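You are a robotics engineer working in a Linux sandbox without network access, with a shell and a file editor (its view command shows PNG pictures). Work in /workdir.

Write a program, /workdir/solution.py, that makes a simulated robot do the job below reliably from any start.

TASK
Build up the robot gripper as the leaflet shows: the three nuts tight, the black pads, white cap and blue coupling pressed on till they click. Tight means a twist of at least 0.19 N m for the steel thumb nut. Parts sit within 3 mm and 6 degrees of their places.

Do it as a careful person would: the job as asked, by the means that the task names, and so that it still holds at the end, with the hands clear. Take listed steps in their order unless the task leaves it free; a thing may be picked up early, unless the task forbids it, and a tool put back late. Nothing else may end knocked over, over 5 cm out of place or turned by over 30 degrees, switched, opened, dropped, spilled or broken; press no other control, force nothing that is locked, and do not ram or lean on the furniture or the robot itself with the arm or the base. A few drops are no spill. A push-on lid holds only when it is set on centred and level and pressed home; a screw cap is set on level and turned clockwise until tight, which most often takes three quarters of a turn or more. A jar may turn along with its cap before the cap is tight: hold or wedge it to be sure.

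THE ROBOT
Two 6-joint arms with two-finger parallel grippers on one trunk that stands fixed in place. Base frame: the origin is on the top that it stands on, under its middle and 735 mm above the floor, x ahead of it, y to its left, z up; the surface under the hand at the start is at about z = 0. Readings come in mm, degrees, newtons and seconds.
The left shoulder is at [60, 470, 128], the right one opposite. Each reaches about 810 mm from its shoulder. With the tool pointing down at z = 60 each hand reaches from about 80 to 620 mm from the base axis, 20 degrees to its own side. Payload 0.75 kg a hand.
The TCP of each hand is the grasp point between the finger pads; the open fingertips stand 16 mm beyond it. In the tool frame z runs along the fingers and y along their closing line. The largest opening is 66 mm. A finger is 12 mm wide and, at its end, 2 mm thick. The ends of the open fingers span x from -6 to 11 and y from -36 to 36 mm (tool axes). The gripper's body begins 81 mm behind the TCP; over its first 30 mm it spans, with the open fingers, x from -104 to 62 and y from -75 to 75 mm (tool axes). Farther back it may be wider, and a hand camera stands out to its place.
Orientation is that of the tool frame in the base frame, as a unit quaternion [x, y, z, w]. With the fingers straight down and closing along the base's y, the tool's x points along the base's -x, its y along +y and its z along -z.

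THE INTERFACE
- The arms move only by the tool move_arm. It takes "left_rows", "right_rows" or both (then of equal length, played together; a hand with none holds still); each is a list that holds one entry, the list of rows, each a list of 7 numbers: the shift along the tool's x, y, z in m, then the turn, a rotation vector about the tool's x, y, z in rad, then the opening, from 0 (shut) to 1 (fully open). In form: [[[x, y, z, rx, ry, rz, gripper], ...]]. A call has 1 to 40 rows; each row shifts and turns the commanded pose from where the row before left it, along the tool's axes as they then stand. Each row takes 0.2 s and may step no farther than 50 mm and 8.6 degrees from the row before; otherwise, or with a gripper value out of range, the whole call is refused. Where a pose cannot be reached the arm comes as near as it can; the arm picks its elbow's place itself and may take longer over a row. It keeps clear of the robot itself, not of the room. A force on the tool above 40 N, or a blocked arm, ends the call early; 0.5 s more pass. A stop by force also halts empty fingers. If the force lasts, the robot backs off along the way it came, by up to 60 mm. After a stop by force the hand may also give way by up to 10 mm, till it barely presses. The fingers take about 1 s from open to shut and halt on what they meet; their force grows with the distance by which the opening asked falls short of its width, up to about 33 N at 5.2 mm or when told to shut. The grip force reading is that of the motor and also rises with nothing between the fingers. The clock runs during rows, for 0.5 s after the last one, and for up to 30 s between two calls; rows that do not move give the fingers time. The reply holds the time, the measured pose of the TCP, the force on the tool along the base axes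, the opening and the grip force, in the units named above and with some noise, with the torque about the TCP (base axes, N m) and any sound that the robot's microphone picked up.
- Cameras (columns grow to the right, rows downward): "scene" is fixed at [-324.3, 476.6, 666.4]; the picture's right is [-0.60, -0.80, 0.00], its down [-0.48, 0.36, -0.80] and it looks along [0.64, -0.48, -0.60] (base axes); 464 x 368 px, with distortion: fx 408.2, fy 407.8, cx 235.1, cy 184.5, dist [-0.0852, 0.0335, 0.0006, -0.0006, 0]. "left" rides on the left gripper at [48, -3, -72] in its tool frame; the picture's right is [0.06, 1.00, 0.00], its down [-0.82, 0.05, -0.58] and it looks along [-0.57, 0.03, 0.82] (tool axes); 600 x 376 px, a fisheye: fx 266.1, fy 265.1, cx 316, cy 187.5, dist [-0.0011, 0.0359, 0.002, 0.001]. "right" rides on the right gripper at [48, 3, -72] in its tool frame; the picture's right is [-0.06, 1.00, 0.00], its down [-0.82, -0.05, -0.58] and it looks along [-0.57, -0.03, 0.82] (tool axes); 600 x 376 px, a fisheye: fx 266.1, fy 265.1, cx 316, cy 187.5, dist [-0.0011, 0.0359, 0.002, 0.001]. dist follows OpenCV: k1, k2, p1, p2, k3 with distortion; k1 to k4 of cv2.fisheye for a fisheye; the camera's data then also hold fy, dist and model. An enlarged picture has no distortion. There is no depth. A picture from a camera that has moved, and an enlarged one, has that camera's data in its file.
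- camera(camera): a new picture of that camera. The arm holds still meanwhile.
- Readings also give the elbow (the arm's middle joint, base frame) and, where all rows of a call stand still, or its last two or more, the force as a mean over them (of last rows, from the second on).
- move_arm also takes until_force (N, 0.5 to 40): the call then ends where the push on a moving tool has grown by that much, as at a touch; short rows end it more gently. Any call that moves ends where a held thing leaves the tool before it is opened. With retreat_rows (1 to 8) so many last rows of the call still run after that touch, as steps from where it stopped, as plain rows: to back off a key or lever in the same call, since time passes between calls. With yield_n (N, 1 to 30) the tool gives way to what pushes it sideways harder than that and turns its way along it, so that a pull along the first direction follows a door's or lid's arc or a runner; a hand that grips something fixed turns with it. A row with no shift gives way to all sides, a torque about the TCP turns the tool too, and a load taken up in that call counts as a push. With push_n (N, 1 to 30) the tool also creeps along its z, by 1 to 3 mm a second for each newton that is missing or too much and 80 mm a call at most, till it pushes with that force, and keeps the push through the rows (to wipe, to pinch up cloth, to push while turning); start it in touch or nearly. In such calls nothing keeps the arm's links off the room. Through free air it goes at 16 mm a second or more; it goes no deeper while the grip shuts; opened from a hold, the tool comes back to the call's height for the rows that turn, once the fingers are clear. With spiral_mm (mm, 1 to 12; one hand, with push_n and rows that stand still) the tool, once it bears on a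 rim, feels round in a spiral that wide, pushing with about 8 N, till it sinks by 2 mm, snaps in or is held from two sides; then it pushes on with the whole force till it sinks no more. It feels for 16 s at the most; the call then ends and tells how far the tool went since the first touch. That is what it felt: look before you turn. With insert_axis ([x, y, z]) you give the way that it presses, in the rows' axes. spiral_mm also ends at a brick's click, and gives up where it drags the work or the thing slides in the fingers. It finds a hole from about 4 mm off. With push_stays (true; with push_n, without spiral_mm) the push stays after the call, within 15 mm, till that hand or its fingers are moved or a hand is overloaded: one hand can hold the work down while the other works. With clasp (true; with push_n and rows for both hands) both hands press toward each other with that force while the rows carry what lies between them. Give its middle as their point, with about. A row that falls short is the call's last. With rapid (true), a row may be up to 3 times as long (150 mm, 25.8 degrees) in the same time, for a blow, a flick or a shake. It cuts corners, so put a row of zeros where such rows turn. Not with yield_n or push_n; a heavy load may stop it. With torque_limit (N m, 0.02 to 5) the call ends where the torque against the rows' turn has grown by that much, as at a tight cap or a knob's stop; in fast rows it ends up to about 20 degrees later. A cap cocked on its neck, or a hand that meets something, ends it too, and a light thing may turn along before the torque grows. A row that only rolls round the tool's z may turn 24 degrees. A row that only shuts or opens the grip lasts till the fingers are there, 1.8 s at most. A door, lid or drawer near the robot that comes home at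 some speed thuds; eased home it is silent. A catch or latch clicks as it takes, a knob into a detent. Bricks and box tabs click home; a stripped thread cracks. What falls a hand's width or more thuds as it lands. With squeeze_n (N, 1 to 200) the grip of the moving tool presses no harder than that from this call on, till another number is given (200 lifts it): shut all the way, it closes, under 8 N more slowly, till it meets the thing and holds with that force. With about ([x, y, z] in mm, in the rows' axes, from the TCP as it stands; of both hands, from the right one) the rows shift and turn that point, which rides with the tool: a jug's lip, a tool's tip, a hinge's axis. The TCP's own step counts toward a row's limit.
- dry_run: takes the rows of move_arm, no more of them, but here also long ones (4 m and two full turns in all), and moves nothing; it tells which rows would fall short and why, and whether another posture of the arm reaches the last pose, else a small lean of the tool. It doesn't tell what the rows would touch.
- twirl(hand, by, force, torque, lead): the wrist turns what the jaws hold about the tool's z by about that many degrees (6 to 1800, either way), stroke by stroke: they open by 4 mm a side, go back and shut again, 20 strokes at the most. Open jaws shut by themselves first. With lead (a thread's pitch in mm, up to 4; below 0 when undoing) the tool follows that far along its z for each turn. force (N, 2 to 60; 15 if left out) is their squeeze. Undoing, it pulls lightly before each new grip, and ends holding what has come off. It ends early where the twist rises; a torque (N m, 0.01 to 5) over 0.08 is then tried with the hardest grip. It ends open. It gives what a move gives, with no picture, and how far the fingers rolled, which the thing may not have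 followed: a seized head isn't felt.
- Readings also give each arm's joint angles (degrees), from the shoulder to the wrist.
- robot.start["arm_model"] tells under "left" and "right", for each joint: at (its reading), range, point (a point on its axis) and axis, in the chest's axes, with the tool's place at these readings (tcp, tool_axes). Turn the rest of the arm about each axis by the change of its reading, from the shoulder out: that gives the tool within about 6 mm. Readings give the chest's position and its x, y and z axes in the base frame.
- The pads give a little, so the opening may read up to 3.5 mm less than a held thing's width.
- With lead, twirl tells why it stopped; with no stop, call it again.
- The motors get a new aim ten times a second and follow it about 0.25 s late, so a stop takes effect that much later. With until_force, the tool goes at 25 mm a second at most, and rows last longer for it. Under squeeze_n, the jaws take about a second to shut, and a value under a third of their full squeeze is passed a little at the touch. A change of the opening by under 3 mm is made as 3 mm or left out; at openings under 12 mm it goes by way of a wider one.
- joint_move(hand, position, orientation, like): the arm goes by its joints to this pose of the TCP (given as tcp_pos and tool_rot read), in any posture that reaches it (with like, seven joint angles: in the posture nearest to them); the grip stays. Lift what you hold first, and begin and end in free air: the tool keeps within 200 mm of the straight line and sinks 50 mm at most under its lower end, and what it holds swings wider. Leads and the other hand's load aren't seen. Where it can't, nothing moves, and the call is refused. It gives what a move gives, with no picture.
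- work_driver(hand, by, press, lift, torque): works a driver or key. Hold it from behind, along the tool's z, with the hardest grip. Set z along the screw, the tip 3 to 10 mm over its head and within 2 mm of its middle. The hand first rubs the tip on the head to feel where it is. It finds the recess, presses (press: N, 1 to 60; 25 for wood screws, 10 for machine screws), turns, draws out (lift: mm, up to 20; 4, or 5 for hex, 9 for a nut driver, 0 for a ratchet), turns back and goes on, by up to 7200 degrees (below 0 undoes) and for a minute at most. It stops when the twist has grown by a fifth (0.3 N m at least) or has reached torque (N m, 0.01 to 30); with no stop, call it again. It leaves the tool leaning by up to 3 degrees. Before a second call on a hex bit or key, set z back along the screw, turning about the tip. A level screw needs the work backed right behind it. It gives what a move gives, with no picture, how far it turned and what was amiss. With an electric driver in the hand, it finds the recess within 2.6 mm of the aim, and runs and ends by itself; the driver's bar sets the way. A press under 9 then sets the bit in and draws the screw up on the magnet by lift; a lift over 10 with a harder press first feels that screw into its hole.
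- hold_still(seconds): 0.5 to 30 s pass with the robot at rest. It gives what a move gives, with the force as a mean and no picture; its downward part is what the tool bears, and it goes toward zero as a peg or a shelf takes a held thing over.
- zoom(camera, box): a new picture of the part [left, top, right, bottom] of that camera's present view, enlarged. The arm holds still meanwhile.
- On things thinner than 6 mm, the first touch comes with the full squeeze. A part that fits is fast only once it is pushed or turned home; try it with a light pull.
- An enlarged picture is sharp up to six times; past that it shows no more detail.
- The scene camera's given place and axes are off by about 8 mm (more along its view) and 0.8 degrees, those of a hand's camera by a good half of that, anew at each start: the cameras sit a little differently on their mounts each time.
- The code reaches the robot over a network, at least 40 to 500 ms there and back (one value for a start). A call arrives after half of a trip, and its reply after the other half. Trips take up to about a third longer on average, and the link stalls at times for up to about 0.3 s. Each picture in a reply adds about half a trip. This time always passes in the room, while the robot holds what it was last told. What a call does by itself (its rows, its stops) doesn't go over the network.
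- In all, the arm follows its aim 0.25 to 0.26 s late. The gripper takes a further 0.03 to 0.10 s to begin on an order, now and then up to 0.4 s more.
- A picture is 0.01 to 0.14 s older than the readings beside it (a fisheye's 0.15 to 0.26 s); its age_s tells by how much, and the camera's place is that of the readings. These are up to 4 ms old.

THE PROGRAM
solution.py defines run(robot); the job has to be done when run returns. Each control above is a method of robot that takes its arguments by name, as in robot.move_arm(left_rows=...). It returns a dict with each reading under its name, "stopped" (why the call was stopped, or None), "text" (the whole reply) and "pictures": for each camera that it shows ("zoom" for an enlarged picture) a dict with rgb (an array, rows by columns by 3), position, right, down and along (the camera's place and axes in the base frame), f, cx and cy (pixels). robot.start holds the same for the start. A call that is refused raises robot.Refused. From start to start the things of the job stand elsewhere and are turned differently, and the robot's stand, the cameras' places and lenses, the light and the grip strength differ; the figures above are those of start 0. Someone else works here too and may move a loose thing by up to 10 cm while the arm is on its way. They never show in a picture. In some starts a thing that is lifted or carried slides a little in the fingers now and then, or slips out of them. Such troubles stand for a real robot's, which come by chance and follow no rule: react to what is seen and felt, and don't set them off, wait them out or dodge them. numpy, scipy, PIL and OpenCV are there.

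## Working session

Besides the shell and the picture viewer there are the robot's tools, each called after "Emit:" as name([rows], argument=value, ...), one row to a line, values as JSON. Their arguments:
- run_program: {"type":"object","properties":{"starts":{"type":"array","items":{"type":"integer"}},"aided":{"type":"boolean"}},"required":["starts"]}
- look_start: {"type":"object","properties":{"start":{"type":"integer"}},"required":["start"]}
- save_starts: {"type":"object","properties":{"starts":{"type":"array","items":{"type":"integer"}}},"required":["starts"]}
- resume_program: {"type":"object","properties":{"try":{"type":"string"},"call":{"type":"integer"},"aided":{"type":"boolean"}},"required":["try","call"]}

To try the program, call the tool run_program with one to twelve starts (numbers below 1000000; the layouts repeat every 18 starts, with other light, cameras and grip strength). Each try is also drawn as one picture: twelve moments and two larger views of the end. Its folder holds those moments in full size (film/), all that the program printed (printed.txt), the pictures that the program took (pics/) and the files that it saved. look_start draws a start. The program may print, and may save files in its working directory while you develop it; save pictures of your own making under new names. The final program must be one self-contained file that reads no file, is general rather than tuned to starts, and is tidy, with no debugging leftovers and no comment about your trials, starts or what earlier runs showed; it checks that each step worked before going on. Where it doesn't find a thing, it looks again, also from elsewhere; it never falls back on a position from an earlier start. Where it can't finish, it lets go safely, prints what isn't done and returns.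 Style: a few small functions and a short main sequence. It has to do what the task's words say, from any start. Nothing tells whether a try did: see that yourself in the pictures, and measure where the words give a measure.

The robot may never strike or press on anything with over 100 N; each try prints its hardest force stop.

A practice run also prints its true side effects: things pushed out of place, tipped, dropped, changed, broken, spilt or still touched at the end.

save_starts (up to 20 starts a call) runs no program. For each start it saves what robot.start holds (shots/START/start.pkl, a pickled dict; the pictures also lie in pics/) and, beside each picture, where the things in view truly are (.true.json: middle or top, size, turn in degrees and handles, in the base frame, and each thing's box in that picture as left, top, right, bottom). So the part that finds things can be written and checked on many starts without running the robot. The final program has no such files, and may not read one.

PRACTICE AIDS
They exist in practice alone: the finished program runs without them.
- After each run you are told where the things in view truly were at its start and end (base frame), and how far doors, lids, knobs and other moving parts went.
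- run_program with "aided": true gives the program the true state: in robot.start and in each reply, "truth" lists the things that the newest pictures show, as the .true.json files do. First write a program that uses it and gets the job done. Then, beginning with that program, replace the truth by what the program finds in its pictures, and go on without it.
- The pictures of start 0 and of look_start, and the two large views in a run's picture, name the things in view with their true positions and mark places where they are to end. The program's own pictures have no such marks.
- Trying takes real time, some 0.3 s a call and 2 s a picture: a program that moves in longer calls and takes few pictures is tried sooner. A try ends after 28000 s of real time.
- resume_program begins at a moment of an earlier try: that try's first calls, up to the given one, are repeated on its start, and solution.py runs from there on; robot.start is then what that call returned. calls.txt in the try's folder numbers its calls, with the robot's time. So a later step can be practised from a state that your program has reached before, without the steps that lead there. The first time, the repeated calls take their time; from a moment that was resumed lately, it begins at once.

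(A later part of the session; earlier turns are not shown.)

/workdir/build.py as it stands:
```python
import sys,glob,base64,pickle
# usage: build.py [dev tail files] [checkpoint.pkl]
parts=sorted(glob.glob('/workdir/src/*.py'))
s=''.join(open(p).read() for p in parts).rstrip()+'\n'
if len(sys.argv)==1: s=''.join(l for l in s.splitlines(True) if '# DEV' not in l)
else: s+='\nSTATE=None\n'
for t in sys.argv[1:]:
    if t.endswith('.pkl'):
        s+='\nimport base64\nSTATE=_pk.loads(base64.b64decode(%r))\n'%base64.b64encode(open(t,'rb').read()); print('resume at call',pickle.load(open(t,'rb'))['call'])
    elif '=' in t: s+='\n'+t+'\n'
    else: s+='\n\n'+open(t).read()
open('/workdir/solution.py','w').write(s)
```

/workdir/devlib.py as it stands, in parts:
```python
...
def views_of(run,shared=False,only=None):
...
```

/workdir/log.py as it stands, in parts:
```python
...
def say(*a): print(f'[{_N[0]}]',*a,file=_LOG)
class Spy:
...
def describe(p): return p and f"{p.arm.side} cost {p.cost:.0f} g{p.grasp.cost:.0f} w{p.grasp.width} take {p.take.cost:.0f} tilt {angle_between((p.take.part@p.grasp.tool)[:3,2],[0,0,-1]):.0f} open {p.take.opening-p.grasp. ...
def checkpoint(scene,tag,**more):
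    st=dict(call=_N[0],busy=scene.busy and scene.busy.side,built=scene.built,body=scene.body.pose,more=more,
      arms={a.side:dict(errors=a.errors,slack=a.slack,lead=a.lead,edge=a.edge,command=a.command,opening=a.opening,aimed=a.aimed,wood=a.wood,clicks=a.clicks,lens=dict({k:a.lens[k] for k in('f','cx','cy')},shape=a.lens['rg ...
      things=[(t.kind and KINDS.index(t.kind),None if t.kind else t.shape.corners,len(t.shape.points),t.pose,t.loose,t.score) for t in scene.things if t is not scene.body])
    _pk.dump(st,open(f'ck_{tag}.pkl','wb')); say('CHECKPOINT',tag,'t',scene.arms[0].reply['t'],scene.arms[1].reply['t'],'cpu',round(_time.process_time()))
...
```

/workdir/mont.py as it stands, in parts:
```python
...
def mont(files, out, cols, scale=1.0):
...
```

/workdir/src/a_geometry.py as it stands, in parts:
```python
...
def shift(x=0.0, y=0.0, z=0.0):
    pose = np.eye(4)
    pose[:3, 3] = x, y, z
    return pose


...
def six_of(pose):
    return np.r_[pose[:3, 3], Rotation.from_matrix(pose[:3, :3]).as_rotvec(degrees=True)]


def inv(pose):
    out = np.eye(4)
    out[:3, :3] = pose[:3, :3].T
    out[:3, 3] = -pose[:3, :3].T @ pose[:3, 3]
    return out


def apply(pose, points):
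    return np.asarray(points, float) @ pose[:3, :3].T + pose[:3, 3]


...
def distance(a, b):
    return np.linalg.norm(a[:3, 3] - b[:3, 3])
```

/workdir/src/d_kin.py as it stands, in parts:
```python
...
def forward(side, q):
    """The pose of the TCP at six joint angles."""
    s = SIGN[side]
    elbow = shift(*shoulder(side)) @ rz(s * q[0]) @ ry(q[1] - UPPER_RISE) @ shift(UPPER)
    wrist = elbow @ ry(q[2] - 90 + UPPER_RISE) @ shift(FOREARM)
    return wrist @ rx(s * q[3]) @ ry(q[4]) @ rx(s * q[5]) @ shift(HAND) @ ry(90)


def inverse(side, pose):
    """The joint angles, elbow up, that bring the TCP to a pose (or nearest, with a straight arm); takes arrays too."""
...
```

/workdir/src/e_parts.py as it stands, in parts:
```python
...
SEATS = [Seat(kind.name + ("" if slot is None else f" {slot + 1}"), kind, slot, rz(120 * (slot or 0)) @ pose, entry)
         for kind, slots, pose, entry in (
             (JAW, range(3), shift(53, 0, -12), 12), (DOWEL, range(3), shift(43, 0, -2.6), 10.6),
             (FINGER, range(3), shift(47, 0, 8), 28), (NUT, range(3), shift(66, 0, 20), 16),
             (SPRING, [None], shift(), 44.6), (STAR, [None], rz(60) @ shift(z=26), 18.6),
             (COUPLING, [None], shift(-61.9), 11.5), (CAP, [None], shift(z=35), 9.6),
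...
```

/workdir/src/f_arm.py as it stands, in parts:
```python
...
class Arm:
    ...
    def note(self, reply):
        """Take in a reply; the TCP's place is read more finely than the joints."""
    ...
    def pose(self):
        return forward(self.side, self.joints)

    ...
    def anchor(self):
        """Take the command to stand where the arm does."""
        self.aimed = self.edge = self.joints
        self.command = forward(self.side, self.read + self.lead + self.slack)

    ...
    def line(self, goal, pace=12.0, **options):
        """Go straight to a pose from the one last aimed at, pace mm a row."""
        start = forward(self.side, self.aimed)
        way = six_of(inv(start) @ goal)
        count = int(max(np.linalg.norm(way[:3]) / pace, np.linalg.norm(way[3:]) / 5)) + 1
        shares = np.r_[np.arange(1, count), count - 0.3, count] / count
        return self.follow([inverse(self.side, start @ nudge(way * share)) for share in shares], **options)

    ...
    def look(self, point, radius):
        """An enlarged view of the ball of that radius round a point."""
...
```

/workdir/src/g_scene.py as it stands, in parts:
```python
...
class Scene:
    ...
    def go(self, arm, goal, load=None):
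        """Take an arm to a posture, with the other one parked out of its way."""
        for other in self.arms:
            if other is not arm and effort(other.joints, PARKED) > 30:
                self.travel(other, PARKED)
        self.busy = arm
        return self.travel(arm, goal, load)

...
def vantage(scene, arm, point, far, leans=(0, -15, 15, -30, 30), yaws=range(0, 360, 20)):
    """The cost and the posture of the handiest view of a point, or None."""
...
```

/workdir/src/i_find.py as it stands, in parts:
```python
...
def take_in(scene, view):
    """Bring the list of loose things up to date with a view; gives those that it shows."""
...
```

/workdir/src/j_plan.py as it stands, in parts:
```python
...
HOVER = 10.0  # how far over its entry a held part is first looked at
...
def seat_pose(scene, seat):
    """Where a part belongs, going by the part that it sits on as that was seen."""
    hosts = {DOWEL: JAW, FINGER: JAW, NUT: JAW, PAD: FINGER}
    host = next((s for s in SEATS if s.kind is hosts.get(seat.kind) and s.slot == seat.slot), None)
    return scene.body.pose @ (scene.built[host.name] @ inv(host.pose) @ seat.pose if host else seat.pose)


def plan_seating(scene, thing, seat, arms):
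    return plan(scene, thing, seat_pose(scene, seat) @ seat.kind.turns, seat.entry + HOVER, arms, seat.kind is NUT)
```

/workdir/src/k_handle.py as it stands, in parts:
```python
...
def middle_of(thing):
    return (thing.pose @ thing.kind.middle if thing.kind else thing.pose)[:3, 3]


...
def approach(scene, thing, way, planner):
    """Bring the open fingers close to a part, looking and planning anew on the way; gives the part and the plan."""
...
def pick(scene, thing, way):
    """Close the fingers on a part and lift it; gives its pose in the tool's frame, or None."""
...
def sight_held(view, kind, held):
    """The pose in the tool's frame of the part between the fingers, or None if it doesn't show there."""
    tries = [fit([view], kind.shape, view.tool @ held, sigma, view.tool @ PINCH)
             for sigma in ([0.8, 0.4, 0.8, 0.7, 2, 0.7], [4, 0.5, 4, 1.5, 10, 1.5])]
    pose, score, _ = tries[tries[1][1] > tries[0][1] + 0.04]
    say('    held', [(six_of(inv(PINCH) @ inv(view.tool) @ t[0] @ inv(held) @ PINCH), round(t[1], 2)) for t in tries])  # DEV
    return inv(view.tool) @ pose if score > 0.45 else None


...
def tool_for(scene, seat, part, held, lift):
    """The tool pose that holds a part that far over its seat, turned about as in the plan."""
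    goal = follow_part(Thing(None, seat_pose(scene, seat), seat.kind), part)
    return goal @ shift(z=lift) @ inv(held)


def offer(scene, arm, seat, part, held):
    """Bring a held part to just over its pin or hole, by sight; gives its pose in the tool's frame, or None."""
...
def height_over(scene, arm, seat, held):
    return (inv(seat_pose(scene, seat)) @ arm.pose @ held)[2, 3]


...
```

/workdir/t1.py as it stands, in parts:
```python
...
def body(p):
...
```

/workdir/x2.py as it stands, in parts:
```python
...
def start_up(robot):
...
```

```bash
cd /workdir && sed -n '1,400p' runs/018_start0/log.txt | grep -v 'reach\|patch\|calib' | cut -c1-230 | sed -n '1,200p'
```

```text
[36] body True [289.89 -20.87  56.3    0.     0.     1.2 ]
[54] errors right [-0.   -0.29 -0.02  2.81  0.03  1.02 -1.61 -1.69 12.47  0.23  0.11 -0.07] [276.7  -13.87  56.26   0.     0.     0.67]
[69] errors left [ 0.13 -0.05 -0.19 -0.78  0.4   1.08  1.48 -4.22  6.9  -0.23  0.25 -0.16] [284.42 -18.02  56.57   0.     0.    -0.1 ]
[69] cork (256.0, -232.0) (144.0, 96.0) 0.8057377338409424 0.0497131931166348
[69] cork (260.0, 454.0) (164.0, 104.0) 0.7842357158660889 0.23529411764705882
[69] [3, 3, 3, 3, 1, 1, 1, 1, 3]
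[69] CHECKPOINT 0 t 151.3 117.9 cpu 32
[69] == base jaw 1 [217.55  98.08  22.54] left cost 32 g27 w24 take 1 tilt 0 open 12 put 4 tilt 0 open 12
[71]     seen base jaw 0.82 [219.25  99.19  21.84] moved [ 1.91  0.69  0.7  -0.11 -0.03 -0.21] left cost 32 g27 w24 take 1 tilt 0 open 12 put 4 tilt 0 open 12
[73]     closer 0.83 [ 0.54  0.87 -0.31  0.04 -0.16 -0.21]
[78]     shut 23.4 of 24 33.5 held [-0.8  -0.46  0.8   0.1   0.13 -0.1 ]
[79] CHECKPOINT 0h t 189.3 117.9 cpu 37
[81]     body [ 0.82 -0.2   0.59  0.02  0.34  0.15] 0.89
[81]     held [(array([ 0.05,  0.06,  1.11, -0.46,  0.99, -0.12]), 0.81), (array([-0.19,  0.13,  2.13, -0.51,  1.28, -0.33]), 0.83)]
[81]     off [ 0.49  0.15  7.87 -0.5  -0.95 -0.13]
[84]     body [-0.25  0.2   0.64  0.03  0.26  0.14] 0.89
[84]     held [(array([-0.06,  0.02,  0.26, -0.11, -0.07, -0.08]), 0.81), (array([-0.22,  0.05,  0.78, -0.75,  0.16, -0.04]), 0.79)]
[84]     off [ 0.68 -0.43  3.36  0.03 -0.01 -0.06]
[87]     body [ 0.21 -0.33  0.43  0.    0.33 -0.08] 0.89
[87]     held [(array([-0.02,  0.03,  0.09, -0.07,  0.  , -0.03]), 0.82), (array([-0.18,  0.04,  0.77,  0.07,  0.04, -0.17]), 0.83)]
[87]     off [-0.22  0.81  3.24  0.32 -0.12  0.16]
[88]     lower 8.0 [-0.8  -0.02  8.84  0.15 -0.22  0.17] [5.8, -9.9, 10.5] 0
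[89]     lower 2.0 [ 3.07 -0.15  6.28 -0.22 -0.64  0.44] [6.0, -8.9, 10.7] 0
[89]     BLOCKED
[91]     body [-0.13  0.06  0.63  0.01  0.28 -0.11] 0.87
[91]     held [(array([-1.41, -0.09,  0.27,  0.11, -2.36, -0.32]), 0.41), (array([  0.77,   0.11,  -0.59,   0.92, -11.97,  -0.42]), 0.76)]
[91]     off [-6.78  0.69  8.92  1.48 11.97  0.47]
[98]     body [-0.35  0.09  0.36  0.15  0.13  0.05] 0.92
[98]     held [(array([-0.54, -0.1 ,  0.78, -0.42, -0.73,  0.74]), 0.85), (array([-1.49, -0.28,  2.48,  0.12, -2.05,  0.75]), 0.84)]
[98]     off [-0.34 -0.31  3.19 -0.38  0.76 -0.84]
[99]     lower 8.0 [ 0.51 -0.1   8.92 -0.3   0.54 -0.57] [1.1, -0.4, 1.3] 0
[100]     lower 2.0 [ 1.6   0.11  2.62 -0.36  0.44 -0.71] [1.4, -0.8, 1.0] 0
[101]     lower -1.5 [ 1.92  0.03 -0.67 -0.45  0.41 -0.7 ] [1.8, -2.0, 2.1] 0
[104]     body [ 0.21  0.19  0.67  0.18  0.27 -0.05] 0.91
[104]     inspect [ 0.17 -0.09 -1.87 -0.41 -0.01 -0.95] 0.86
[104] CHECKPOINT 1 t 232.3 117.9 cpu 40
[104] == base jaw 2 [116.38  68.98  22.75] left cost 29 g27 w24 take 0 tilt 0 open 12 put 2 tilt 0 open 12
[106]     seen base jaw 0.77 [118.12  69.59  22.81] moved [-0.05  1.93 -0.06  0.02 -0.02 -1.51] left cost 29 g27 w24 take 0 tilt 0 open 12 put 2 tilt 0 open 12
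[108]     closer 0.78 [-1.26  0.65  2.96 -0.06  0.13 -0.44]
[112]     shut 23.4 of 24 33.1 held [ 1.45 -0.22  0.71  0.16  0.16  0.19]
[113] CHECKPOINT 1h t 253.7 117.9 cpu 44
[115]     body [ 0.13  0.22  0.31  0.1  -0.09  0.07] 0.86
[115]     held [(array([-0.92,  0.34, -1.09, -0.14,  2.05,  0.23]), 0.76), (array([-0.41,  0.14, -3.28,  0.19,  1.71,  0.54]), 0.81)]
[115]     off [-1.65  0.67 13.43  0.76 -2.26 -0.43]
[118]     body [0.29 0.08 0.14 0.15 0.09 0.  ] 0.87
[118]     held [(array([ 0.04, -0.03, -0.12,  0.02,  0.06, -0.01]), 0.78), (array([ 0.12, -0.05, -1.34, -0.36, -1.29,  0.34]), 0.72)]
[118]     off [ 0.14 -0.16  3.22  0.12  0.02 -0.03]
[119]     lower 8.0 [ 0.76  0.19  7.11  0.13 -0.03  0.03] [0.9, -1.7, 1.0] 0
[120]     lower 2.0 [ 0.39 -0.    2.01  0.05  0.01 -0.02] [1.4, -0.2, 1.9] 0
[121]     lower -1.5 [ 0.34  0.01  0.61  0.06  0.07 -0.02] [1.0, -0.5, 6.1] 0
[124]     body [-0.37 -0.15  0.26  0.09 -0.02 -0.11] 0.87
[124]     inspect [ 0.26  0.01 -0.74 -0.14 -0.09  0.04] 0.8
[124] CHECKPOINT 2 t 271.8 117.9 cpu 45
[124] == base jaw 3 [120.7  292.7   22.39] left cost 47 g27 w24 take 16 tilt 0 open 12 put 4 tilt 0 open 12
[126]     seen base jaw 0.78 [122.25 292.75  21.8 ] moved [-0.8   1.29  0.6  -0.05  0.12  0.88] left cost 47 g27 w24 take 16 tilt 0 open 12 put 4 tilt 0 open 12
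[128]     closer 0.79 [-0.37  0.22 -0.35 -0.12  0.12  0.19]
[132]     shut 23.4 of 24 32.6 held [-0.26 -0.3  -0.08  0.05 -0.17  0.13]
[133] CHECKPOINT 2h t 290.3 117.9 cpu 48
[135]     body [ 0.12  0.04 -0.04  0.25 -0.19 -0.  ] 0.85
[135]     held [(array([-0.06, -0.03, -0.69,  0.44,  0.71,  0.2 ]), 0.81), (array([-0.07,  0.15, -0.77, -0.19,  0.78, -0.13]), 0.81)]
[135]     off [ 3.38 -1.22  8.89 -0.02 -0.84 -0.14]
[138]     body [ 0.09  0.04 -0.08  0.23 -0.17 -0.06] 0.86
[138]     held [(array([-0.02,  0.09, -0.03,  0.07,  0.23, -0.27]), 0.83), (array([-0.15, -0.15,  0.91,  0.03,  0.02,  0.84]), 0.79)]
[138]     off [ 0.24 -0.31  4.31  0.08 -0.02  0.25]
[139]     lower 8.0 [0.87 0.51 3.42 0.21 0.14 0.26] [8.0, -16.4, -0.6] 0
[140]     lower 2.0 [ 0.85  0.68  0.32  0.41 -0.02  0.25] [7.3, -16.4, 3.1] 0
[141]     lower -1.5 [ 0.85  0.73  0.23  0.59 -0.17  0.25] [6.3, -14.4, 4.5] 0
[144]     body [-0.06 -0.14  0.03  0.22 -0.17 -0.1 ] 0.86
[144]     inspect [ 0.15 -0.23 -1.59 -0.34 -0.07  0.22] 0.85
[144] CHECKPOINT 3 t 313.1 117.9 cpu 50
[144] == brass dowel 1 [399.88 -78.88  10.7 ] right cost 23 g14 w10 take 0 tilt 0 open 12 put 9 tilt 0 open 12
[147]     seen brass dowel 0.77 [401.77 -79.47  10.06] moved [-0.89 -1.75  0.64  0.   -0.07 -0.01] right cost 23 g14 w10 take 0 tilt 0 open 12 put 9 tilt 0 open 12
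[149]     closer 0.77 [ 0.63 -0.66 -0.24 -0.06  0.03 -0.  ]
[155]     shut 8.4 of 10 33.3 held [ 0.82  0.57  0.54  0.07  0.08 -0.23]
[156] CHECKPOINT 3h t 327.0 352.2 cpu 60
[158]     body [ 0.1  -0.16  0.64 -0.03 -0.08 -0.04] 0.84
[158]     held [(array([-0.85,  0.05, -0.41,  0.02,  0.47,  0.  ]), 0.68), (array([-0.09, -0.07, -2.21, -0.34,  0.06, -0.01]), 0.69)]
[158]     off [ 1.05  0.98 11.64  0.04 -0.02 -0.27]
[163]     body [ 0.16 -0.25  0.94  0.02 -0.01  0.05] 0.82
[163]     held [(array([-0.02, -0.02, -0.04,  0.06,  0.12, -0.  ]), 0.72), (array([ 2.04, -0.08, -3.45, -0.56,  5.96, -0.  ]), 0.77)]
[163]     off [-3.97 -0.1   5.18  0.43  6.22  0.01]
[165]     body [ 0.07 -0.13  0.8   0.03  0.01  0.01] 0.81
[165]     held [(array([-0.01, -0.01, -0.07,  0.04, -0.22, -0.01]), 0.59), (array([ 2.99,  0.37, -4.27, -0.43,  6.35,  0.2 ]), 0.7)]
[165]     off [-5.06  0.65  7.4   0.59  6.45 -0.52]
[172]     body [ 0.17  0.14  0.75  0.01 -0.01  0.06] 0.78
[172]     held [(array([-0.8 ,  0.17, -0.29, -0.14,  0.58,  0.09]), 0.53), (array([ 1.82,  0.14, -1.33, -0.18,  8.65,  0.1 ]), 0.5)]
[172]     off [ 0.6  -0.05  4.83  0.37  0.59 -0.06]
[173]     lower 6.6 [ 3.57  2.15 14.3   0.98  0.13 29.77] [-0.5, -0.6, 18.0] 0
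[173]     BLOCKED
[175]     body [-0.19 -0.28  0.68  0.01 -0.04 -0.18] 0.79
[175]     held [(array([-0.41, -0.09, -0.34,  0.1 ,  1.18, -0.05]), 0.61), (array([-2.34, -0.5 ,  4.09,  0.16,  4.13, -0.48]), 0.76)]
[175]     off [ 2.46 -1.74  1.27 -0.35  4.64  0.25]
[182]     body [ 0.09  0.13  0.53  0.01 -0.1   0.01] 0.77
[182]     held [(array([-0.08, -0.08,  0.13,  0.17,  0.07, -0.06]), 0.74), (array([-0.16, -0.09,  0.32,  0.35,  0.24, -0.14]), 0.74)]
[182]     off [ 0.17 -0.2   4.06 -0.03  0.06 -0.03]
[183]     lower 6.6 [ 0.3  -0.32  6.39 -0.03  0.14 30.18] [0.9, 1.5, 2.4] 0
[184]     lower 0.6 [ 0.24 -0.23  2.1   0.01  0.14 30.07] [-1.4, 0.6, 10.1] 0
[185]     lower -1.5 [ 0.29  0.07  2.09  0.01  0.03 30.15] [-2.5, -0.7, 14.1] 0
[188]     body [-0.23  0.1   0.74  0.01 -0.14  0.06] 0.78
[188]     inspect [ 0.06 -0.03 -0.36  0.08  0.07  0.  ] 0.72
[188] CHECKPOINT 4 t 327.0 408.8 cpu 64
[188] == brass dowel 2 [418.87   2.82  10.59] left cost 34 g14 w10 take 12 tilt 0 open 12 put 9 tilt 0 open 12
[191]     seen brass dowel 0.84 [420.49   3.03   9.93] moved [ 1.34 -1.02  0.65 -0.07 -0.14 -0.02] left cost 36 g14 w10 take 14 tilt 0 open 12 put 9 tilt 0 open 12
[194]     closer 0.9 [ 0.32 -0.67  0.04 -0.   -0.01  0.  ]
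[201]     shut 8.4 of 10 32.8 held [ 0.68  0.44 -5.28 -0.23  0.29  0.02]
[202] CHECKPOINT 4h t 450.5 419.8 cpu 71
[204]     body [-0.13  0.81  0.44  0.17  0.11  0.27] 0.83
[204]     held [(array([0.71, 0.07, 0.05, 0.1 , 0.58, 0.  ]), 0.75), (array([ 0.94,  0.05, -0.34,  0.29,  0.54,  0.01]), 0.76)]
[204]     off [-5.86  2.01  9.66  0.38  0.12 -0.09]
[211]     body [ 0.28  0.07  0.19 -0.17  0.42  0.39] 0.81
[211]     held [(array([ 0.14, -0.02, -0.14,  0.06,  0.25, -0.  ]), 0.75), (array([ 0.58, -0.  , -0.06,  0.14,  5.92, -0.  ]), 0.68)]
[211]     off [-0.21  1.    3.99  0.47  0.61  0.27]
[213]     body [-0.3  -0.12  0.2   0.18  0.13 -0.23] 0.83
[213]     held [(array([ 0.05, -0.  , -0.14, -0.06, -0.08,  0.  ]), 0.75), (array([ 3.29,  0.25, -4.11, -0.75,  5.08,  0.07]), 0.76)]
[213]     off [-0.17 -0.06  3.41 -0.26 -0.22  0.11]
[214]     lower 6.6 [ -0.38  -0.34   7.31   0.43  -0.39 179.72] [0.0, -1.8, 2.5] 0
[215]     lower 0.6 [ -0.52  -0.1    2.1    0.53  -0.28 179.64] [2.3, -1.5, 7.6] 0
[216]     lower -1.5 [ -0.58  -0.17   1.9    0.56  -0.28 179.75] [1.1, -0.9, 12.8] 0
[219]     body [-0.08 -0.3   0.21  0.06 -0.19 -0.47] 0.82
[219]     inspect [-0.03  0.21  0.08  0.02 -0.05  0.  ] 0.76
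[219] CHECKPOINT 5 t 482.9 419.8 cpu 73
[219] == brass dowel 3 [ 414.43 -264.11   10.11] right cost 22 g14 w10 take 0 tilt 0 open 12 put 9 tilt 0 open 12
[222]     seen brass dowel 0.78 [ 414.59 -267.34   10.27] moved [ 1.47 -2.85 -0.16  0.08  0.02  0.01] right cost 22 g14 w10 take 0 tilt 0 open 12 put 9 tilt 0 open 12
[225]     closer 0.82 [ 0.14 -0.21 -0.97  0.01 -0.03 -0.  ]
[228]     shut 8.7 of 10 33.4 held [ 0.08 -0.08 -0.26 -0.11 -0.3   0.33]
[229] CHECKPOINT 5h t 490.6 508.1 cpu 77
[231]     body [ 0.19 -0.66  0.24 -0.04 -0.18  0.05] 0.86
[231]     held [(array([ 0.08, -0.04, -0.45,  0.09,  1.96,  0.  ]), 0.79), (array([ 0.38, -0.06, -1.07,  0.39,  1.91,  0.  ]), 0.8)]
[231]     off [-3.7   0.02  6.79 -0.63  2.52  0.14]
[234]     body [ 0.08  0.06  0.38 -0.04 -0.17  0.  ] 0.86
[234]     held [(array([ 0.03, -0.02, -0.1 ,  0.06, -0.29, -0.  ]), 0.68), (array([ 2.16,  0.14, -3.51, -0.25,  5.15,  0.01]), 0.8)]
[234]     off [-3.55  0.44  6.43  0.11  4.98  0.11]
[238]     body [ 0.26  0.16  0.23 -0.02 -0.18 -0.02] 0.85
[238]     held [(array([-0.02, -0.05,  0.02, -0.  , -0.29, -0.01]), 0.66), (array([ 2.43,  0.28, -3.35, -0.27,  4.45,  0.14]), 0.73)]
[238]     off [-4.6   0.24  6.63  0.35  4.54 -0.29]
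[245]     body [-0.09 -0.01  0.27 -0.04 -0.15 -0.1 ] 0.64
[245]     held [(array([-0.61,  0.21, -0.11,  0.01,  0.04,  0.07]), 0.49), (array([-2.25,  0.09, -0.22, -0.12, -0.33,  0.11]), 0.44)]
[245]     off [ 4.34  0.13  8.37  0.21 -0.97 -0.21]
[248]     lower 6.6 [ -1.46  -0.1   13.     0.61   0.17 179.76] [-2.6, -3.4, 14.5] 0
[248]     BLOCKED
[250]     body [ 0.24 -0.01  0.53 -0.07 -0.14  0.45] 0.78
[250]     held [(array([-0.83, -0.07, -0.5 , -0.11,  1.63,  0.01]), 0.47), (array([-0.37, -0.37,  3.73, -0.82, 12.05, -0.13]), 0.56)]
[250]     off [-3.39  0.56 -0.65  0.86 13.09  0.16]
[252]     body [ 0.22 -0.43  0.51 -0.02 -0.16 -0.42] 0.85
[252]     held [(array([-0.04, -0.04,  0.12, -0.01,  0.42, -0.  ]), 0.62), (array([-0.91, -0.14,  1.42,  0.28, -0.55, -0.2 ]), 0.66)]
[252]     off [ 0.19 -0.27  2.11 -0.07  0.83 -0.18]
[253]     lower 6.6 [ -3.49   0.14  12.62   0.06   0.07 179.9 ] [-0.8, -0.7, 11.7] 0
[253]     BLOCKED
[255]     body [-0.1   0.36  0.33 -0.04 -0.16 -0.06] 0.83
[255]     held [(array([-0.04,  0.  ,  0.1 ,  0.04,  0.21, -0.02]), 0.66), (array([-0.48, -0.06,  0.86,  0.13,  0.08, -0.09]), 0.65)]
[255]     off [-2.   -1.07  4.79 -0.17  1.1  -0.14]
[258]     body [ 0.02 -0.17  0.38 -0.12 -0.14 -0.06] 0.84
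[258]     held [(array([-0.03, -0.01,  0.1 , -0.02,  0.05,  0.01]), 0.62), (array([-1.31, -0.15,  1.92,  0.39, -1.73, -0.26]), 0.66)]
[258]     off [-0.13 -0.24  1.72  0.07  0.15 -0.18]
[259]     lower 6.6 [  -1.63    0.05   12.53   -0.68   -0.24 -179.99] [-2.4, -4.0, 12.3] 0
[259]     BLOCKED
[261]     body [ 0.02  0.21  0.71 -0.09 -0.14  0.03] 0.83
[261]     held [(array([-0.04, -0.26,  0.1 ,  0.12,  0.12, -0.1 ]), 0.62), (array([-0.83, -0.2 ,  1.77,  0.82,  4.06, -0.48]), 0.67)]
[261]     off [-3.19 -0.05  2.64 -0.59  5.01  0.04]
[263]     body [ 0.19 -0.04  0.64 -0.01 -0.07 -0.09] 0.82
[263]     held [(array([ 0.25,  0.04, -0.1 ,  0.2 , -2.18, -0.11]), 0.65), (array([-1.22, -0.07,  1.88, -0.08,  9.27,  0.01]), 0.59)]
[263]     off [-0.08  0.11  2.15 -0.28 -2.01 -0.01]
[267]     body [ 0.04 -0.21  0.37 -0.06 -0.16  0.15] 0.82
[267]     held [(array([-0.43, -0.02,  0.  ,  0.05,  0.33, -0.03]), 0.69), (array([-0.39, -0.02,  0.38,  0.03,  2.1 , -0.02]), 0.72)]
[267]     off [0.89 0.17 3.34 0.01 0.45 0.03]
[269]     body [-0.13 -0.1   0.33 -0.08 -0.08 -0.07] 0.82
[269]     held [(array([ 0.12, -0.01,  0.12, -0.02,  1.03,  0.01]), 0.7), (array([-1.24, -0.03,  2.3 , -0.09, 11.03,  0.04]), 0.62)]
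[269]     off [ 0.04  0.26  2.88 -0.19  0.88  0.14]
[270]     lower 6.6 [  -1.34    0.15   10.01    0.86    0.19 -179.75] [-1.2, -1.2, 10.5] 0
[271]     lower 0.6 [  -3.59    0.44    9.85   -0.51    0.13 -179.69] [-2.8, -4.8, 14.8] 0
[271]     BLOCKED
[273]     body [-0.06  0.55  0.72 -0.08 -0.06  0.18] 0.82
[273]     held [(array([-0.14,  0.02, -0.23, -0.01,  0.59,  0.01]), 0.57), (array([-0.22,  0.01,  0.52, -0.15,  9.  ,  0.08]), 0.68)]
[273]     off [-4.51 -0.73  5.56  0.1   9.55  0.05]
[277]     body [ 0.69 -0.67  0.58 -0.01 -0.1  -0.09] 0.79
[277]     held [(array([ 0.06, -0.02, -0.08,  0.03,  0.01, -0.02]), 0.68), (array([ 0.78, -0.04, -1.26,  0.32,  0.51, -0.25]), 0.7)]
[277]     off [ 0.02  0.47  2.48  0.15  0.13 -0.1 ]
[278]     lower 6.6 [ -0.03   0.35   6.57  -0.21   0.14 179.77] [0.0, 0.4, 3.5] 0
[279]     lower 0.6 [ -0.48   0.67   2.1    0.08   0.21 179.66] [-0.6, 0.2, 4.3] 0
[280]     lower -1.5 [ -1.28   0.36   1.81   0.42   0.1  179.78] [-2.3, -2.3, 6.3] 0
[283]     body [-0.33  0.52  0.78 -0.08 -0.02  0.08] 0.81
[283]     inspect [ 0.06  0.73  1.01 -0.98  0.08 -0.  ] 0.57
[283] CHECKPOINT 6 t 490.6 596.3 cpu 84
[283] == red finger 1 [286.93 229.32   7.7 ] left cost 3 g0 w22 take 2 tilt 0 open 12 put 1 tilt 0 open 12
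[286]     seen red finger 0.87 [288.37 230.62   7.81] moved [ 1.84  0.63 -0.1   0.03  0.05 -0.25] left cost 3 g0 w22 take 2 tilt 0 open 12 put 1 tilt 0 open 12
[288]     closer 0.85 [ 0.39  0.42  0.59  0.09 -0.02 -0.11]
[292]     shut 20.7 of 22 33.3 held [ 0.86  0.43  0.22  0.13  0.08 -0.47]
[293] CHECKPOINT 6h t 623.2 604.7 cpu 88
[295]     body [-1.58  0.62  0.28  0.06 -0.05 -0.01] 0.75
[295]     held [(array([ 0.05,  0.27, -0.3 ,  0.02, -0.29, -0.34]), 0.85), (array([ 0.09,  0.01, -0.76,  0.15,  0.74,  0.31]), 0.86)]
[295]     off [-0.54  0.58  9.18  0.46  0.    0.15]
[302]     body [ 0.09 -0.03  0.75  0.07 -0.03  0.02] 0.72
[302]     held [(array([ 0.1 , -0.21, -0.23,  0.02,  0.17,  0.62]), 0.86), (array([-0.  , -0.23, -0.41,  0.  ,  0.91,  0.6 ]), 0.87)]
[302]     off [-0.59  0.69  2.35  0.13  0.31 -0.68]
[306]     body [-0.1  -0.28  0.87  0.35  0.1   0.37] 0.77
[306]     held [(array([-0.11, -0.04, -0.2 ,  0.01,  0.76, -0.01]), 0.86), (array([-0.11, -0.05, -0.22,  0.06,  0.8 , -0.01]), 0.86)]
[306]     off [-0.14 -0.17  2.43 -0.26  0.64 -0.31]
[307]     lower 24.0 [-0.21 -0.18 22.75 -0.04  0.67 -0.34] [7.9, -15.4, 1.5] 0
[308]     lower 18.0 [-0.09 -0.33 16.15 -0.01  0.68 -0.34] [6.2, -9.2, -0.2] 0
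[309]     lower 12.0 [-0.47  0.21  9.15  0.05  0.72 -0.24] [9.2, -15.2, 1.2] 0
```

```bash
cd /workdir && cat devlib_old.py | sed -n 1,200p | cut -c1-220; cat mont.py
```

```text
def campose(c):
    T=np.eye(4); T[:3,:3]=Rotation.from_matrix(np.array([c['right'],c['down'],c['along']]).T).as_matrix(); T[:3,3]=c['position']; return T
def toolpose(r,side):
    T=np.eye(4); T[:3,:3]=Rotation.from_quat(r[side+'_tool_rot']).as_matrix(); T[:3,3]=r[side+'_tcp_pos']; return T
def load(run):
    P=pickle.load(open(f'/workdir/runs/{run}/pics.pkl','rb'))
    for k,v in P.items(): v['rgb']=cv2.imread(f'/workdir/runs/{run}/{k}.png')[:,:,::-1].copy()
    return P
def draw(view,items,scale=1,im=None):
    im=view.rgb[:,:,::-1].copy() if im is None else im
    if scale!=1: im=cv2.resize(im,None,fx=scale,fy=scale,interpolation=cv2.INTER_CUBIC)
    for shape,pose,col in items:
        o=Outline(view,shape,pose)
        for u,v in (o.pixels+0.5)*scale-0.5: cv2.circle(im,(int(round(u*8)),int(round(v*8))),6,col,-1,cv2.LINE_AA,3)
    return im
def fingers(): pass
def calib_shape(fn,p,free,obs,iters=4,reach=(4,3,2.5,2.5,2.5,2.5,2.5),psig=None):
    """obs: list of [views, pose, guess, sigma]"""
    p=dict(p); p0=dict(p)
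    for it in range(iters):
        S=fn(p); Sd=[fn(dict(p,**{k:p[k]+1e-4})) for k in free]
        H=np.eye(len(free))*1.0; g=np.array([(p0[k]-p[k]) for k in free])*1.0; parts=[]; allr=[]
        for ob in obs:
            views,pose,guess,sig=ob
            A=[];B=[];r=[];w=[]
            for v in views:
                o=Outline(v,S,pose)
                if len(o.points)<6: continue
                d,ww=o.offsets(reach[it]); eye=apply(inv(pose),v.pose[:3,3])
                cols=[]
                for s in Sd:
                    q=s.edges_from(eye)[0]
                    cols.append(((v.project(apply(pose,q[o.seen]))-o.pixels)*o.normals).sum(1)/1e-4 if len(q)==len(o.seen) else np.zeros(len(d)))
                A.append(np.einsum('ni,nij->nj',o.normals,o.motion)); B.append(np.array(cols).T); r.append(d); w.append(ww/(1+(d/(reach[it]*0.5))**2)**2)
            A,B,r,w=map(np.concatenate,(A,B,r,w)); allr.append(r[w>0.3])
            pr=np.diag(1/np.array(sig,float)**2)
            Haa=A.T@(A*w[:,None])+pr; Hab=A.T@(B*w[:,None]); ga=A.T@(w*r)-pr@six_of(inv(guess)@pose)
            H+=B.T@(B*w[:,None])-Hab.T@np.linalg.solve(Haa,Hab); g+=B.T@(w*r)-Hab.T@np.linalg.solve(Haa,ga)
            parts.append((Haa,Hab,ga))
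        dp=np.linalg.solve(H,g)
        for k,x in zip(free,dp): p[k]+=x
        for ob,(Haa,Hab,ga) in zip(obs,parts): ob[1]=ob[1]@nudge(np.linalg.solve(Haa,ga-Hab@dp))
    print('rms',np.concatenate(allr).std(),{k:round(float(v),2) for k,v in p.items()})
    return p
def plot(panels,cols,out='v/a.png',w=300,h=220):
    ims=[]
    for title,series in panels:
        im=np.full((h,w,3),255,np.uint8); X=np.concatenate([s[0] for s in series]); Y=np.concatenate([s[1] for s in series])
        x0,x1,y0,y1=X.min(),X.max()+1e-9,Y.min(),Y.max()+1e-9
        f=lambda x,y:(int(10+(x-x0)/(x1-x0)*(w-20)),int(h-10-(y-y0)/(y1-y0)*(h-35)))
        if y0<0<y1: cv2.line(im,f(x0,0),f(x1,0),(200,200,200))
        for s,c in zip(series,[(0,0,255),(255,0,0),(0,160,0),(0,0,0),(200,0,200),(0,160,200)]*3):
            pts=[f(x,y) for x,y in zip(s[0],s[1])]
            if len(s)<3: cv2.polylines(im,[np.array(pts)],False,c)
            for p in pts: cv2.circle(im,p,2,c,-1)
        cv2.putText(im,f'{title} x{x0:.1f}:{x1:.1f} y{y0:.2f}:{y1:.2f}',(3,14),0,0.42,(0,0,0)); cv2.rectangle(im,(0,0),(w,h),0); ims.append(im)
    mont(ims,out,cols)
def cal_of(start): pass
import sys, cv2, numpy as np
def mont(files, out, cols, scale=1.0):
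    ims=[cv2.imread(f) if isinstance(f,str) else f for f in files]
    ims=[cv2.resize(i,None,fx=scale,fy=scale,interpolation=cv2.INTER_AREA if scale<1 else cv2.INTER_CUBIC) for i in ims]
    h=max(i.shape[0] for i in ims); w=max(i.shape[1] for i in ims)
    rows=(len(ims)+cols-1)//cols
    M=np.zeros((rows*h,cols*w,3),np.uint8)
    for k,i in enumerate(ims):
        r,c=divmod(k,cols); M[r*h:r*h+i.shape[0],c*w:c*w+i.shape[1]]=i
    cv2.imwrite(out,M)
if __name__=='__main__':
    mont(sys.argv[4:],sys.argv[1],int(sys.argv[2]),float(sys.argv[3]))
```

```bash
cd /workdir && python3 - <<'E'
from devlib import *
vs=views_of('018_start0',only={158,163,165,204,213,231,234,295,302})
mont([v.rgb[:,:,::-1].copy() for v in vs],'v/a.png',3,0.8)
print([ (v.n,v.rgb.shape) for v in vs])
E
```

```text
[(158, (600, 600, 3)), (163, (600, 600, 3)), (165, (600, 600, 3)), (204, (600, 600, 3)), (213, (600, 600, 3)), (231, (600, 600, 3)), (234, (600, 600, 3)), (295, (600, 600, 3)), (302, (600, 600, 3))]
```

View /workdir/v/a.png

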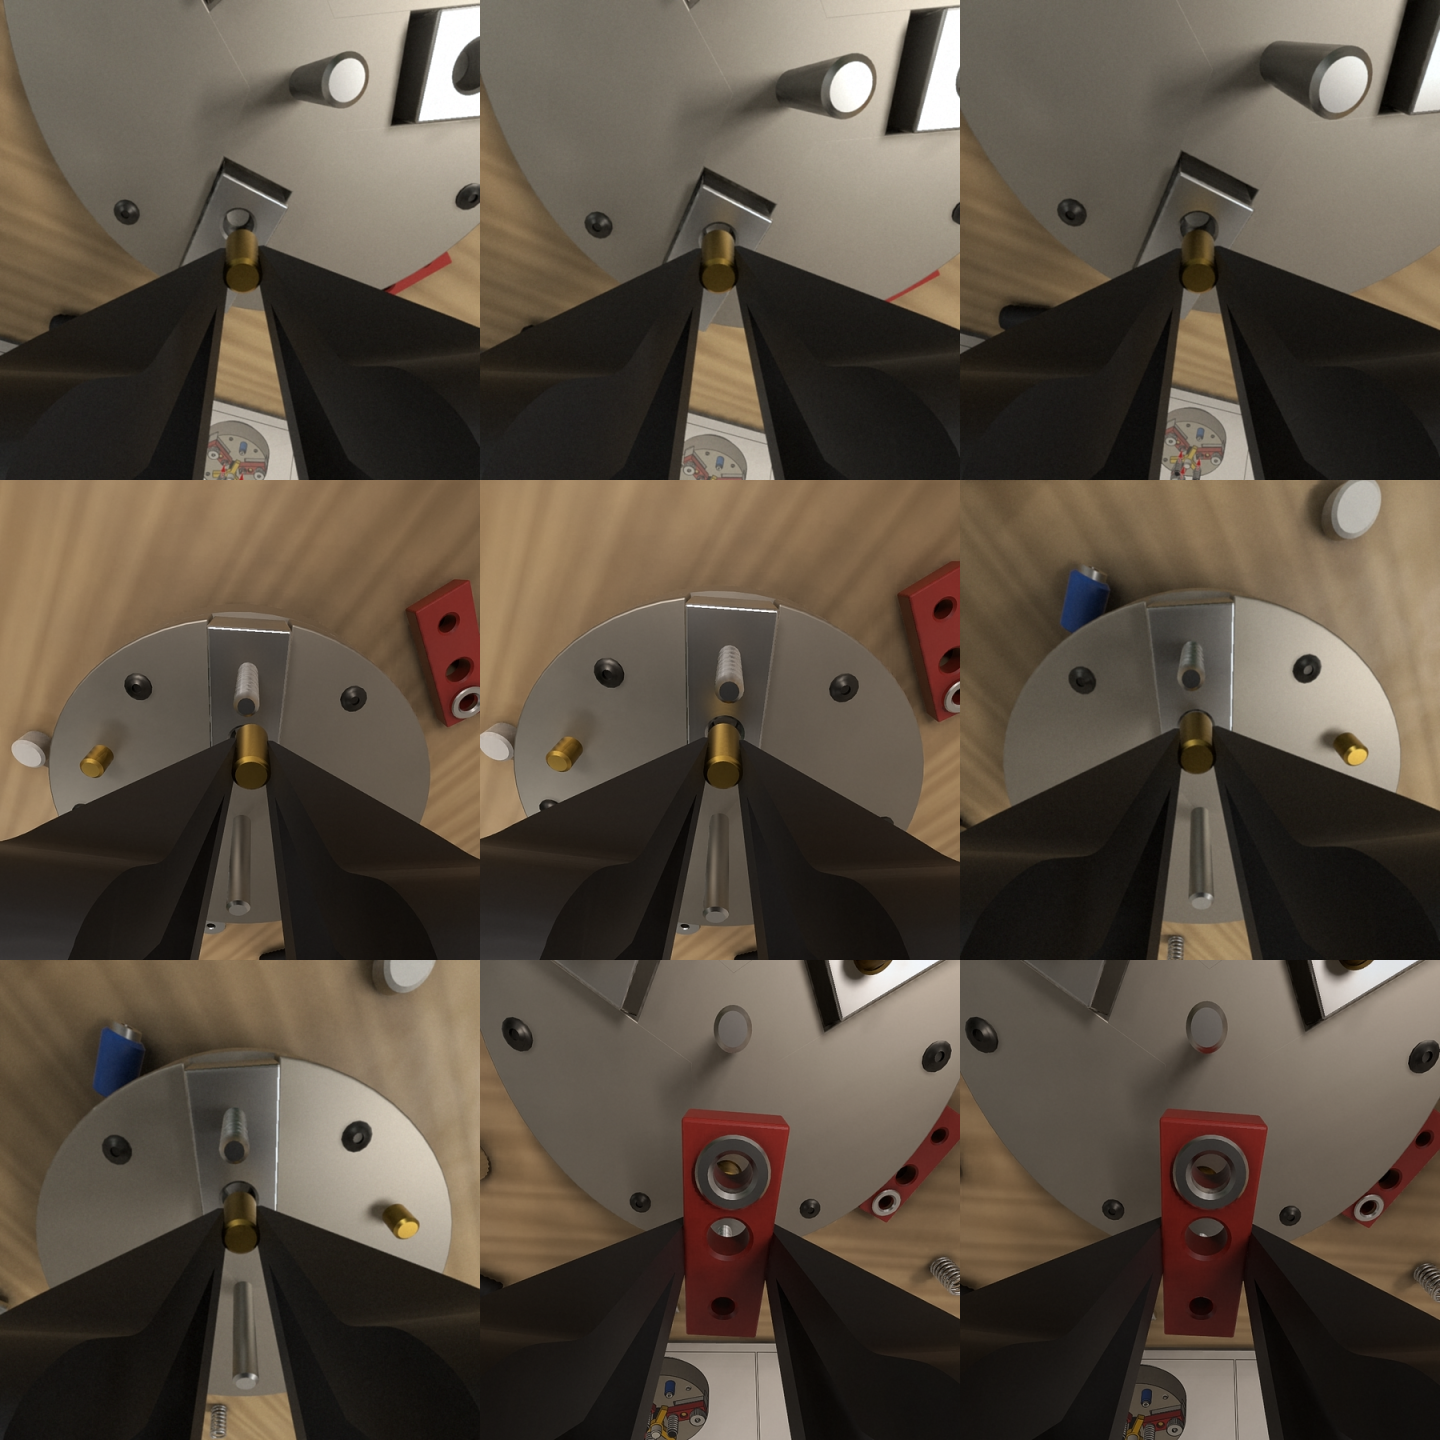

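```bash
cd /workdir && python3 - <<'E'
s=open('src/k_handle.py').read()
s=s.replace("pose, score, _ = tries[tries[1][1] > tries[0][1] + 0.04]","pose, score, _ = tries[tries[0][1] < 0.55 and tries[1][1] > tries[0][1] + 0.1]")
open('src/k_handle.py','w').write(s)
E
cat > x4.py <<'E'
def run(robot):
    robot=Spy(robot); scene=start_up(robot)
    seat=SEATS[9]
    planner=lambda th,arms: plan_seating(scene,th,seat,arms)
    c=[(planner(th,scene.arms),th) for th in scene.things if th.kind is seat.kind]
    way,th=min(c,key=lambda x:x[0].cost+0.1*distance(x[1].pose,scene.body.pose) if x[0] else 999)
    say('==',seat.name,middle_of(th),describe(way)); arm=way.arm
    th,way=approach(scene,th,way,planner)
    held=pick(scene,th,way)
    arm.look((arm.pose@held@seat.kind.middle)[:3,3],10)
    part=way.put.part
    scene.go(arm, inverse(arm.side, tool_for(scene, seat, part, held, seat.entry + HOVER)), apply(held, seat.kind.points))
    held=offer(scene,arm,seat,part,held)
    arm.look((arm.pose@held@seat.kind.middle)[:3,3],10)
    checkpoint(scene,'9h',held=held,part=part,opening=way.put.opening)
    down, start = -seat_pose(scene, seat)[:3, 2], forward(arm.side, arm.aimed)
    top = height_over(scene, arm, seat, held)
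    for height in (16,13,10,7,4,0):
        arm.line(shift(*(top - height) * down) @ start, 2.5)
        say('    lower', round(height, 1), six_of(inv(seat_pose(scene, seat)) @ arm.pose @ held), arm.reply[arm.side + '_force'], arm.clicks)
        if height_over(scene, arm, seat, held) > height + 3: break
    arm.look((arm.pose@held@seat.kind.middle)[:3,3],30)
    checkpoint(scene,'9i',held=held,part=part,opening=way.put.opening)
    for k in range(3):
        arm.note(robot.twirl(hand=arm.side,by=720,lead=1.0,torque=0.3)); arm.anchor()
        say(arm.reply['text']); say('  at',six_of(inv(seat_pose(scene, seat)) @ arm.pose @ held))
        arm.look((arm.pose@held@seat.kind.middle)[:3,3],30)
E
python3 build.py log.py x2.py x4.py runs/018_start0/ck_9.pkl
```

```text
resume at call 366
```

Emit:
resume_program(try="018_start0", call=366)

```text
start 0: the program crashed; ended at 782 s after 3 calls; force stops 0; side effects: none; picture: runs/019_start0/film.png
truly, at the start (base frame, mm): base jaw middle [220.0, 97.0, 24.0], turned 54.0 degrees; brass dowel middle [421.0, 1.0, 11.0], turned -7.0 degrees; gripper finger middle [338.0, 81.0, 8.0], turned 155.0 degrees; base jaw middle [118.0, 67.0, 24.0], turned 112.0 degrees; brass dowel middle [414.0, -269.0, 11.0], turned 69.0 degrees; gripper finger middle [134.0, 195.0, 8.0], turned 8.0 degrees; base jaw middle [123.0, 291.0, 24.0], turned 121.0 degrees; brass dowel middle [401.0, -82.0, 11.0], turned -19.0 degrees; gripper finger middle [289.0, 229.0, 8.0], turned -119.0 degrees; ejector spring middle [406.0, 132.0, 13.0], turned 19.0 degrees; ejector star middle [482.0, 225.0, 4.0], turned 20.0 degrees; steel thumb nut middle [342.0, -416.0, 8.0], turned 156.0 degrees; grip pad middle [432.0, -189.0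, 8.0], turned 59.0 degrees; steel thumb nut middle [448.0, -361.0, 8.0], turned 74.0 degrees; grip pad middle [351.0, -350.0, 8.0], turned -129.0 degrees; steel thumb nut middle [343.0, -165.0, 8.0], turned 56.0 degrees
truly, at the end (base frame, mm): base jaw middle [339.0, -20.0, 70.0], turned 0.0 degrees; brass dowel middle [263.0, 17.0, 66.0], turned 155.0 degrees; gripper finger middle [261.0, -60.0, 74.0], turned -119.0 degrees; base jaw middle [258.0, 26.0, 70.0], turned 120.0 degrees; brass dowel middle [263.0, -57.0, 66.0], turned 96.0 degrees; gripper finger middle [261.0, 20.0, 74.0], turned 120.0 degrees; base jaw middle [258.0, -67.0, 70.0], turned -120.0 degrees; brass dowel middle [328.0, -20.0, 66.0], turned -28.0 degrees; gripper finger middle [331.0, -20.0, 74.0], turned -1.0 degrees; ejector spring middle [406.0, 132.0, 13.0], turned 19.0 degrees; ejector star middle [482.0, 225.0, 4.0], turned 20.0 degrees; steel thumb nut middle [342.0, -416.0, 8.0], turned 156.0 degrees; grip pad middle [432.0, -189.0, 8.0], turned 59.0 degrees; steel thumb nut middle [448.0, -361.0, 8.0], turned 74.0 degrees; grip pad middle [351.0, -350.0, 8.0], turned -129.0 degrees; steel thumb nut middle [435.0, -130.0, 8.0], turned 62.0 degrees
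Traceback (most recent call last):
  File "solution.py", line 1459, in run
    held=pick(scene,th,way)
  File "solution.py", line 1243, in pick
    arm, kind, part, grasp = way.arm, thing.kind, way.take.part, way.grasp
                             ^^^^^^^
AttributeError: 'NoneType' object has no attribute 'arm'
```

```bash
cd /workdir && python3 - <<'E'
s=open('x2.py').read()
s=s[:s.index('def run(robot)')]+'''def dev_fetch(scene,seat):
    planner=lambda th,arms: plan_seating(scene,th,seat,arms)
    for attempt in range(4):
        c=[(planner(th,scene.arms),th) for th in scene.things if th.kind is seat.kind]
        way,th=min(c,key=lambda x:x[0].cost+0.1*distance(x[1].pose,scene.body.pose) if x[0] else 999)
        say('==',seat.name,middle_of(th),describe(way)); arm=way.arm; spot=middle_of(th)
        th,way=approach(scene,th,way,planner)
        held=pick(scene,th,way) if th else None
        if held is not None: return arm,way,held
        v=vantage(scene,arm,spot,300); scene.go(arm,v[1]); say('round',[(t.kind and t.kind.name,middle_of(t)) for t in take_in(scene,arm.look(spot,150))])
'''
open('x2.py','w').write(s)
s=open('x4.py').read()
a=s.index("    planner=lambda"); b=s.index("    arm.look((arm.pose@held")
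s=s[:a]+"    arm,way,held=dev_fetch(scene,seat)\n"+s[b:]
open('x4.py','w').write(s)
E
python3 build.py log.py x2.py x4.py runs/018_start0/ck_9.pkl
```

```text
resume at call 366
```

Emit:
resume_program(try="018_start0", call=366)

```text
start 0: the program ran to its end; ended at 890 s after 34 calls; force stops 0; side effects: none; picture: runs/020_start0/film.png
truly, at the start (base frame, mm): base jaw middle [220.0, 97.0, 24.0], turned 54.0 degrees; brass dowel middle [421.0, 1.0, 11.0], turned -7.0 degrees; gripper finger middle [338.0, 81.0, 8.0], turned 155.0 degrees; base jaw middle [118.0, 67.0, 24.0], turned 112.0 degrees; brass dowel middle [414.0, -269.0, 11.0], turned 69.0 degrees; gripper finger middle [134.0, 195.0, 8.0], turned 8.0 degrees; base jaw middle [123.0, 291.0, 24.0], turned 121.0 degrees; brass dowel middle [401.0, -82.0, 11.0], turned -19.0 degrees; gripper finger middle [289.0, 229.0, 8.0], turned -119.0 degrees; ejector spring middle [406.0, 132.0, 13.0], turned 19.0 degrees; ejector star middle [482.0, 225.0, 4.0], turned 20.0 degrees; steel thumb nut middle [342.0, -416.0, 8.0], turned 156.0 degrees; grip pad middle [432.0, -189.0, 8.0], turned 59.0 degrees; steel thumb nut middle [448.0, -361.0, 8.0], turned 74.0 degrees; grip pad middle [351.0, -350.0, 8.0], turned -129.0 degrees; steel thumb nut middle [343.0, -165.0, 8.0], turned 56.0 degrees
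truly, at the end (base frame, mm): base jaw middle [339.0, -20.0, 70.0], turned -1.0 degrees; brass dowel middle [263.0, 17.0, 66.0], turned 155.0 degrees; gripper finger middle [261.0, -60.0, 74.0], turned -119.0 degrees; base jaw middle [258.0, 26.0, 70.0], turned 120.0 degrees; brass dowel middle [263.0, -57.0, 66.0], turned 96.0 degrees; gripper finger middle [261.0, 20.0, 74.0], turned 120.0 degrees; base jaw middle [258.0, -67.0, 70.0], turned -120.0 degrees; brass dowel middle [328.0, -20.0, 66.0], turned -28.0 degrees; gripper finger middle [332.0, -20.0, 74.0], turned -2.0 degrees; ejector spring middle [406.0, 132.0, 13.0], turned 19.0 degrees; ejector star middle [482.0, 225.0, 4.0], turned 20.0 degrees; steel thumb nut middle [342.0, -416.0, 8.0], turned 156.0 degrees; grip pad middle [432.0, -189.0, 8.0], turned 59.0 degrees; steel thumb nut middle [448.0, -361.0, 8.0], turned 74.0 degrees; grip pad middle [351.0, -350.0, 8.0], turned -129.0 degrees; steel thumb nut middle [351.0, -20.0, 91.0], turned -172.0 degrees
```

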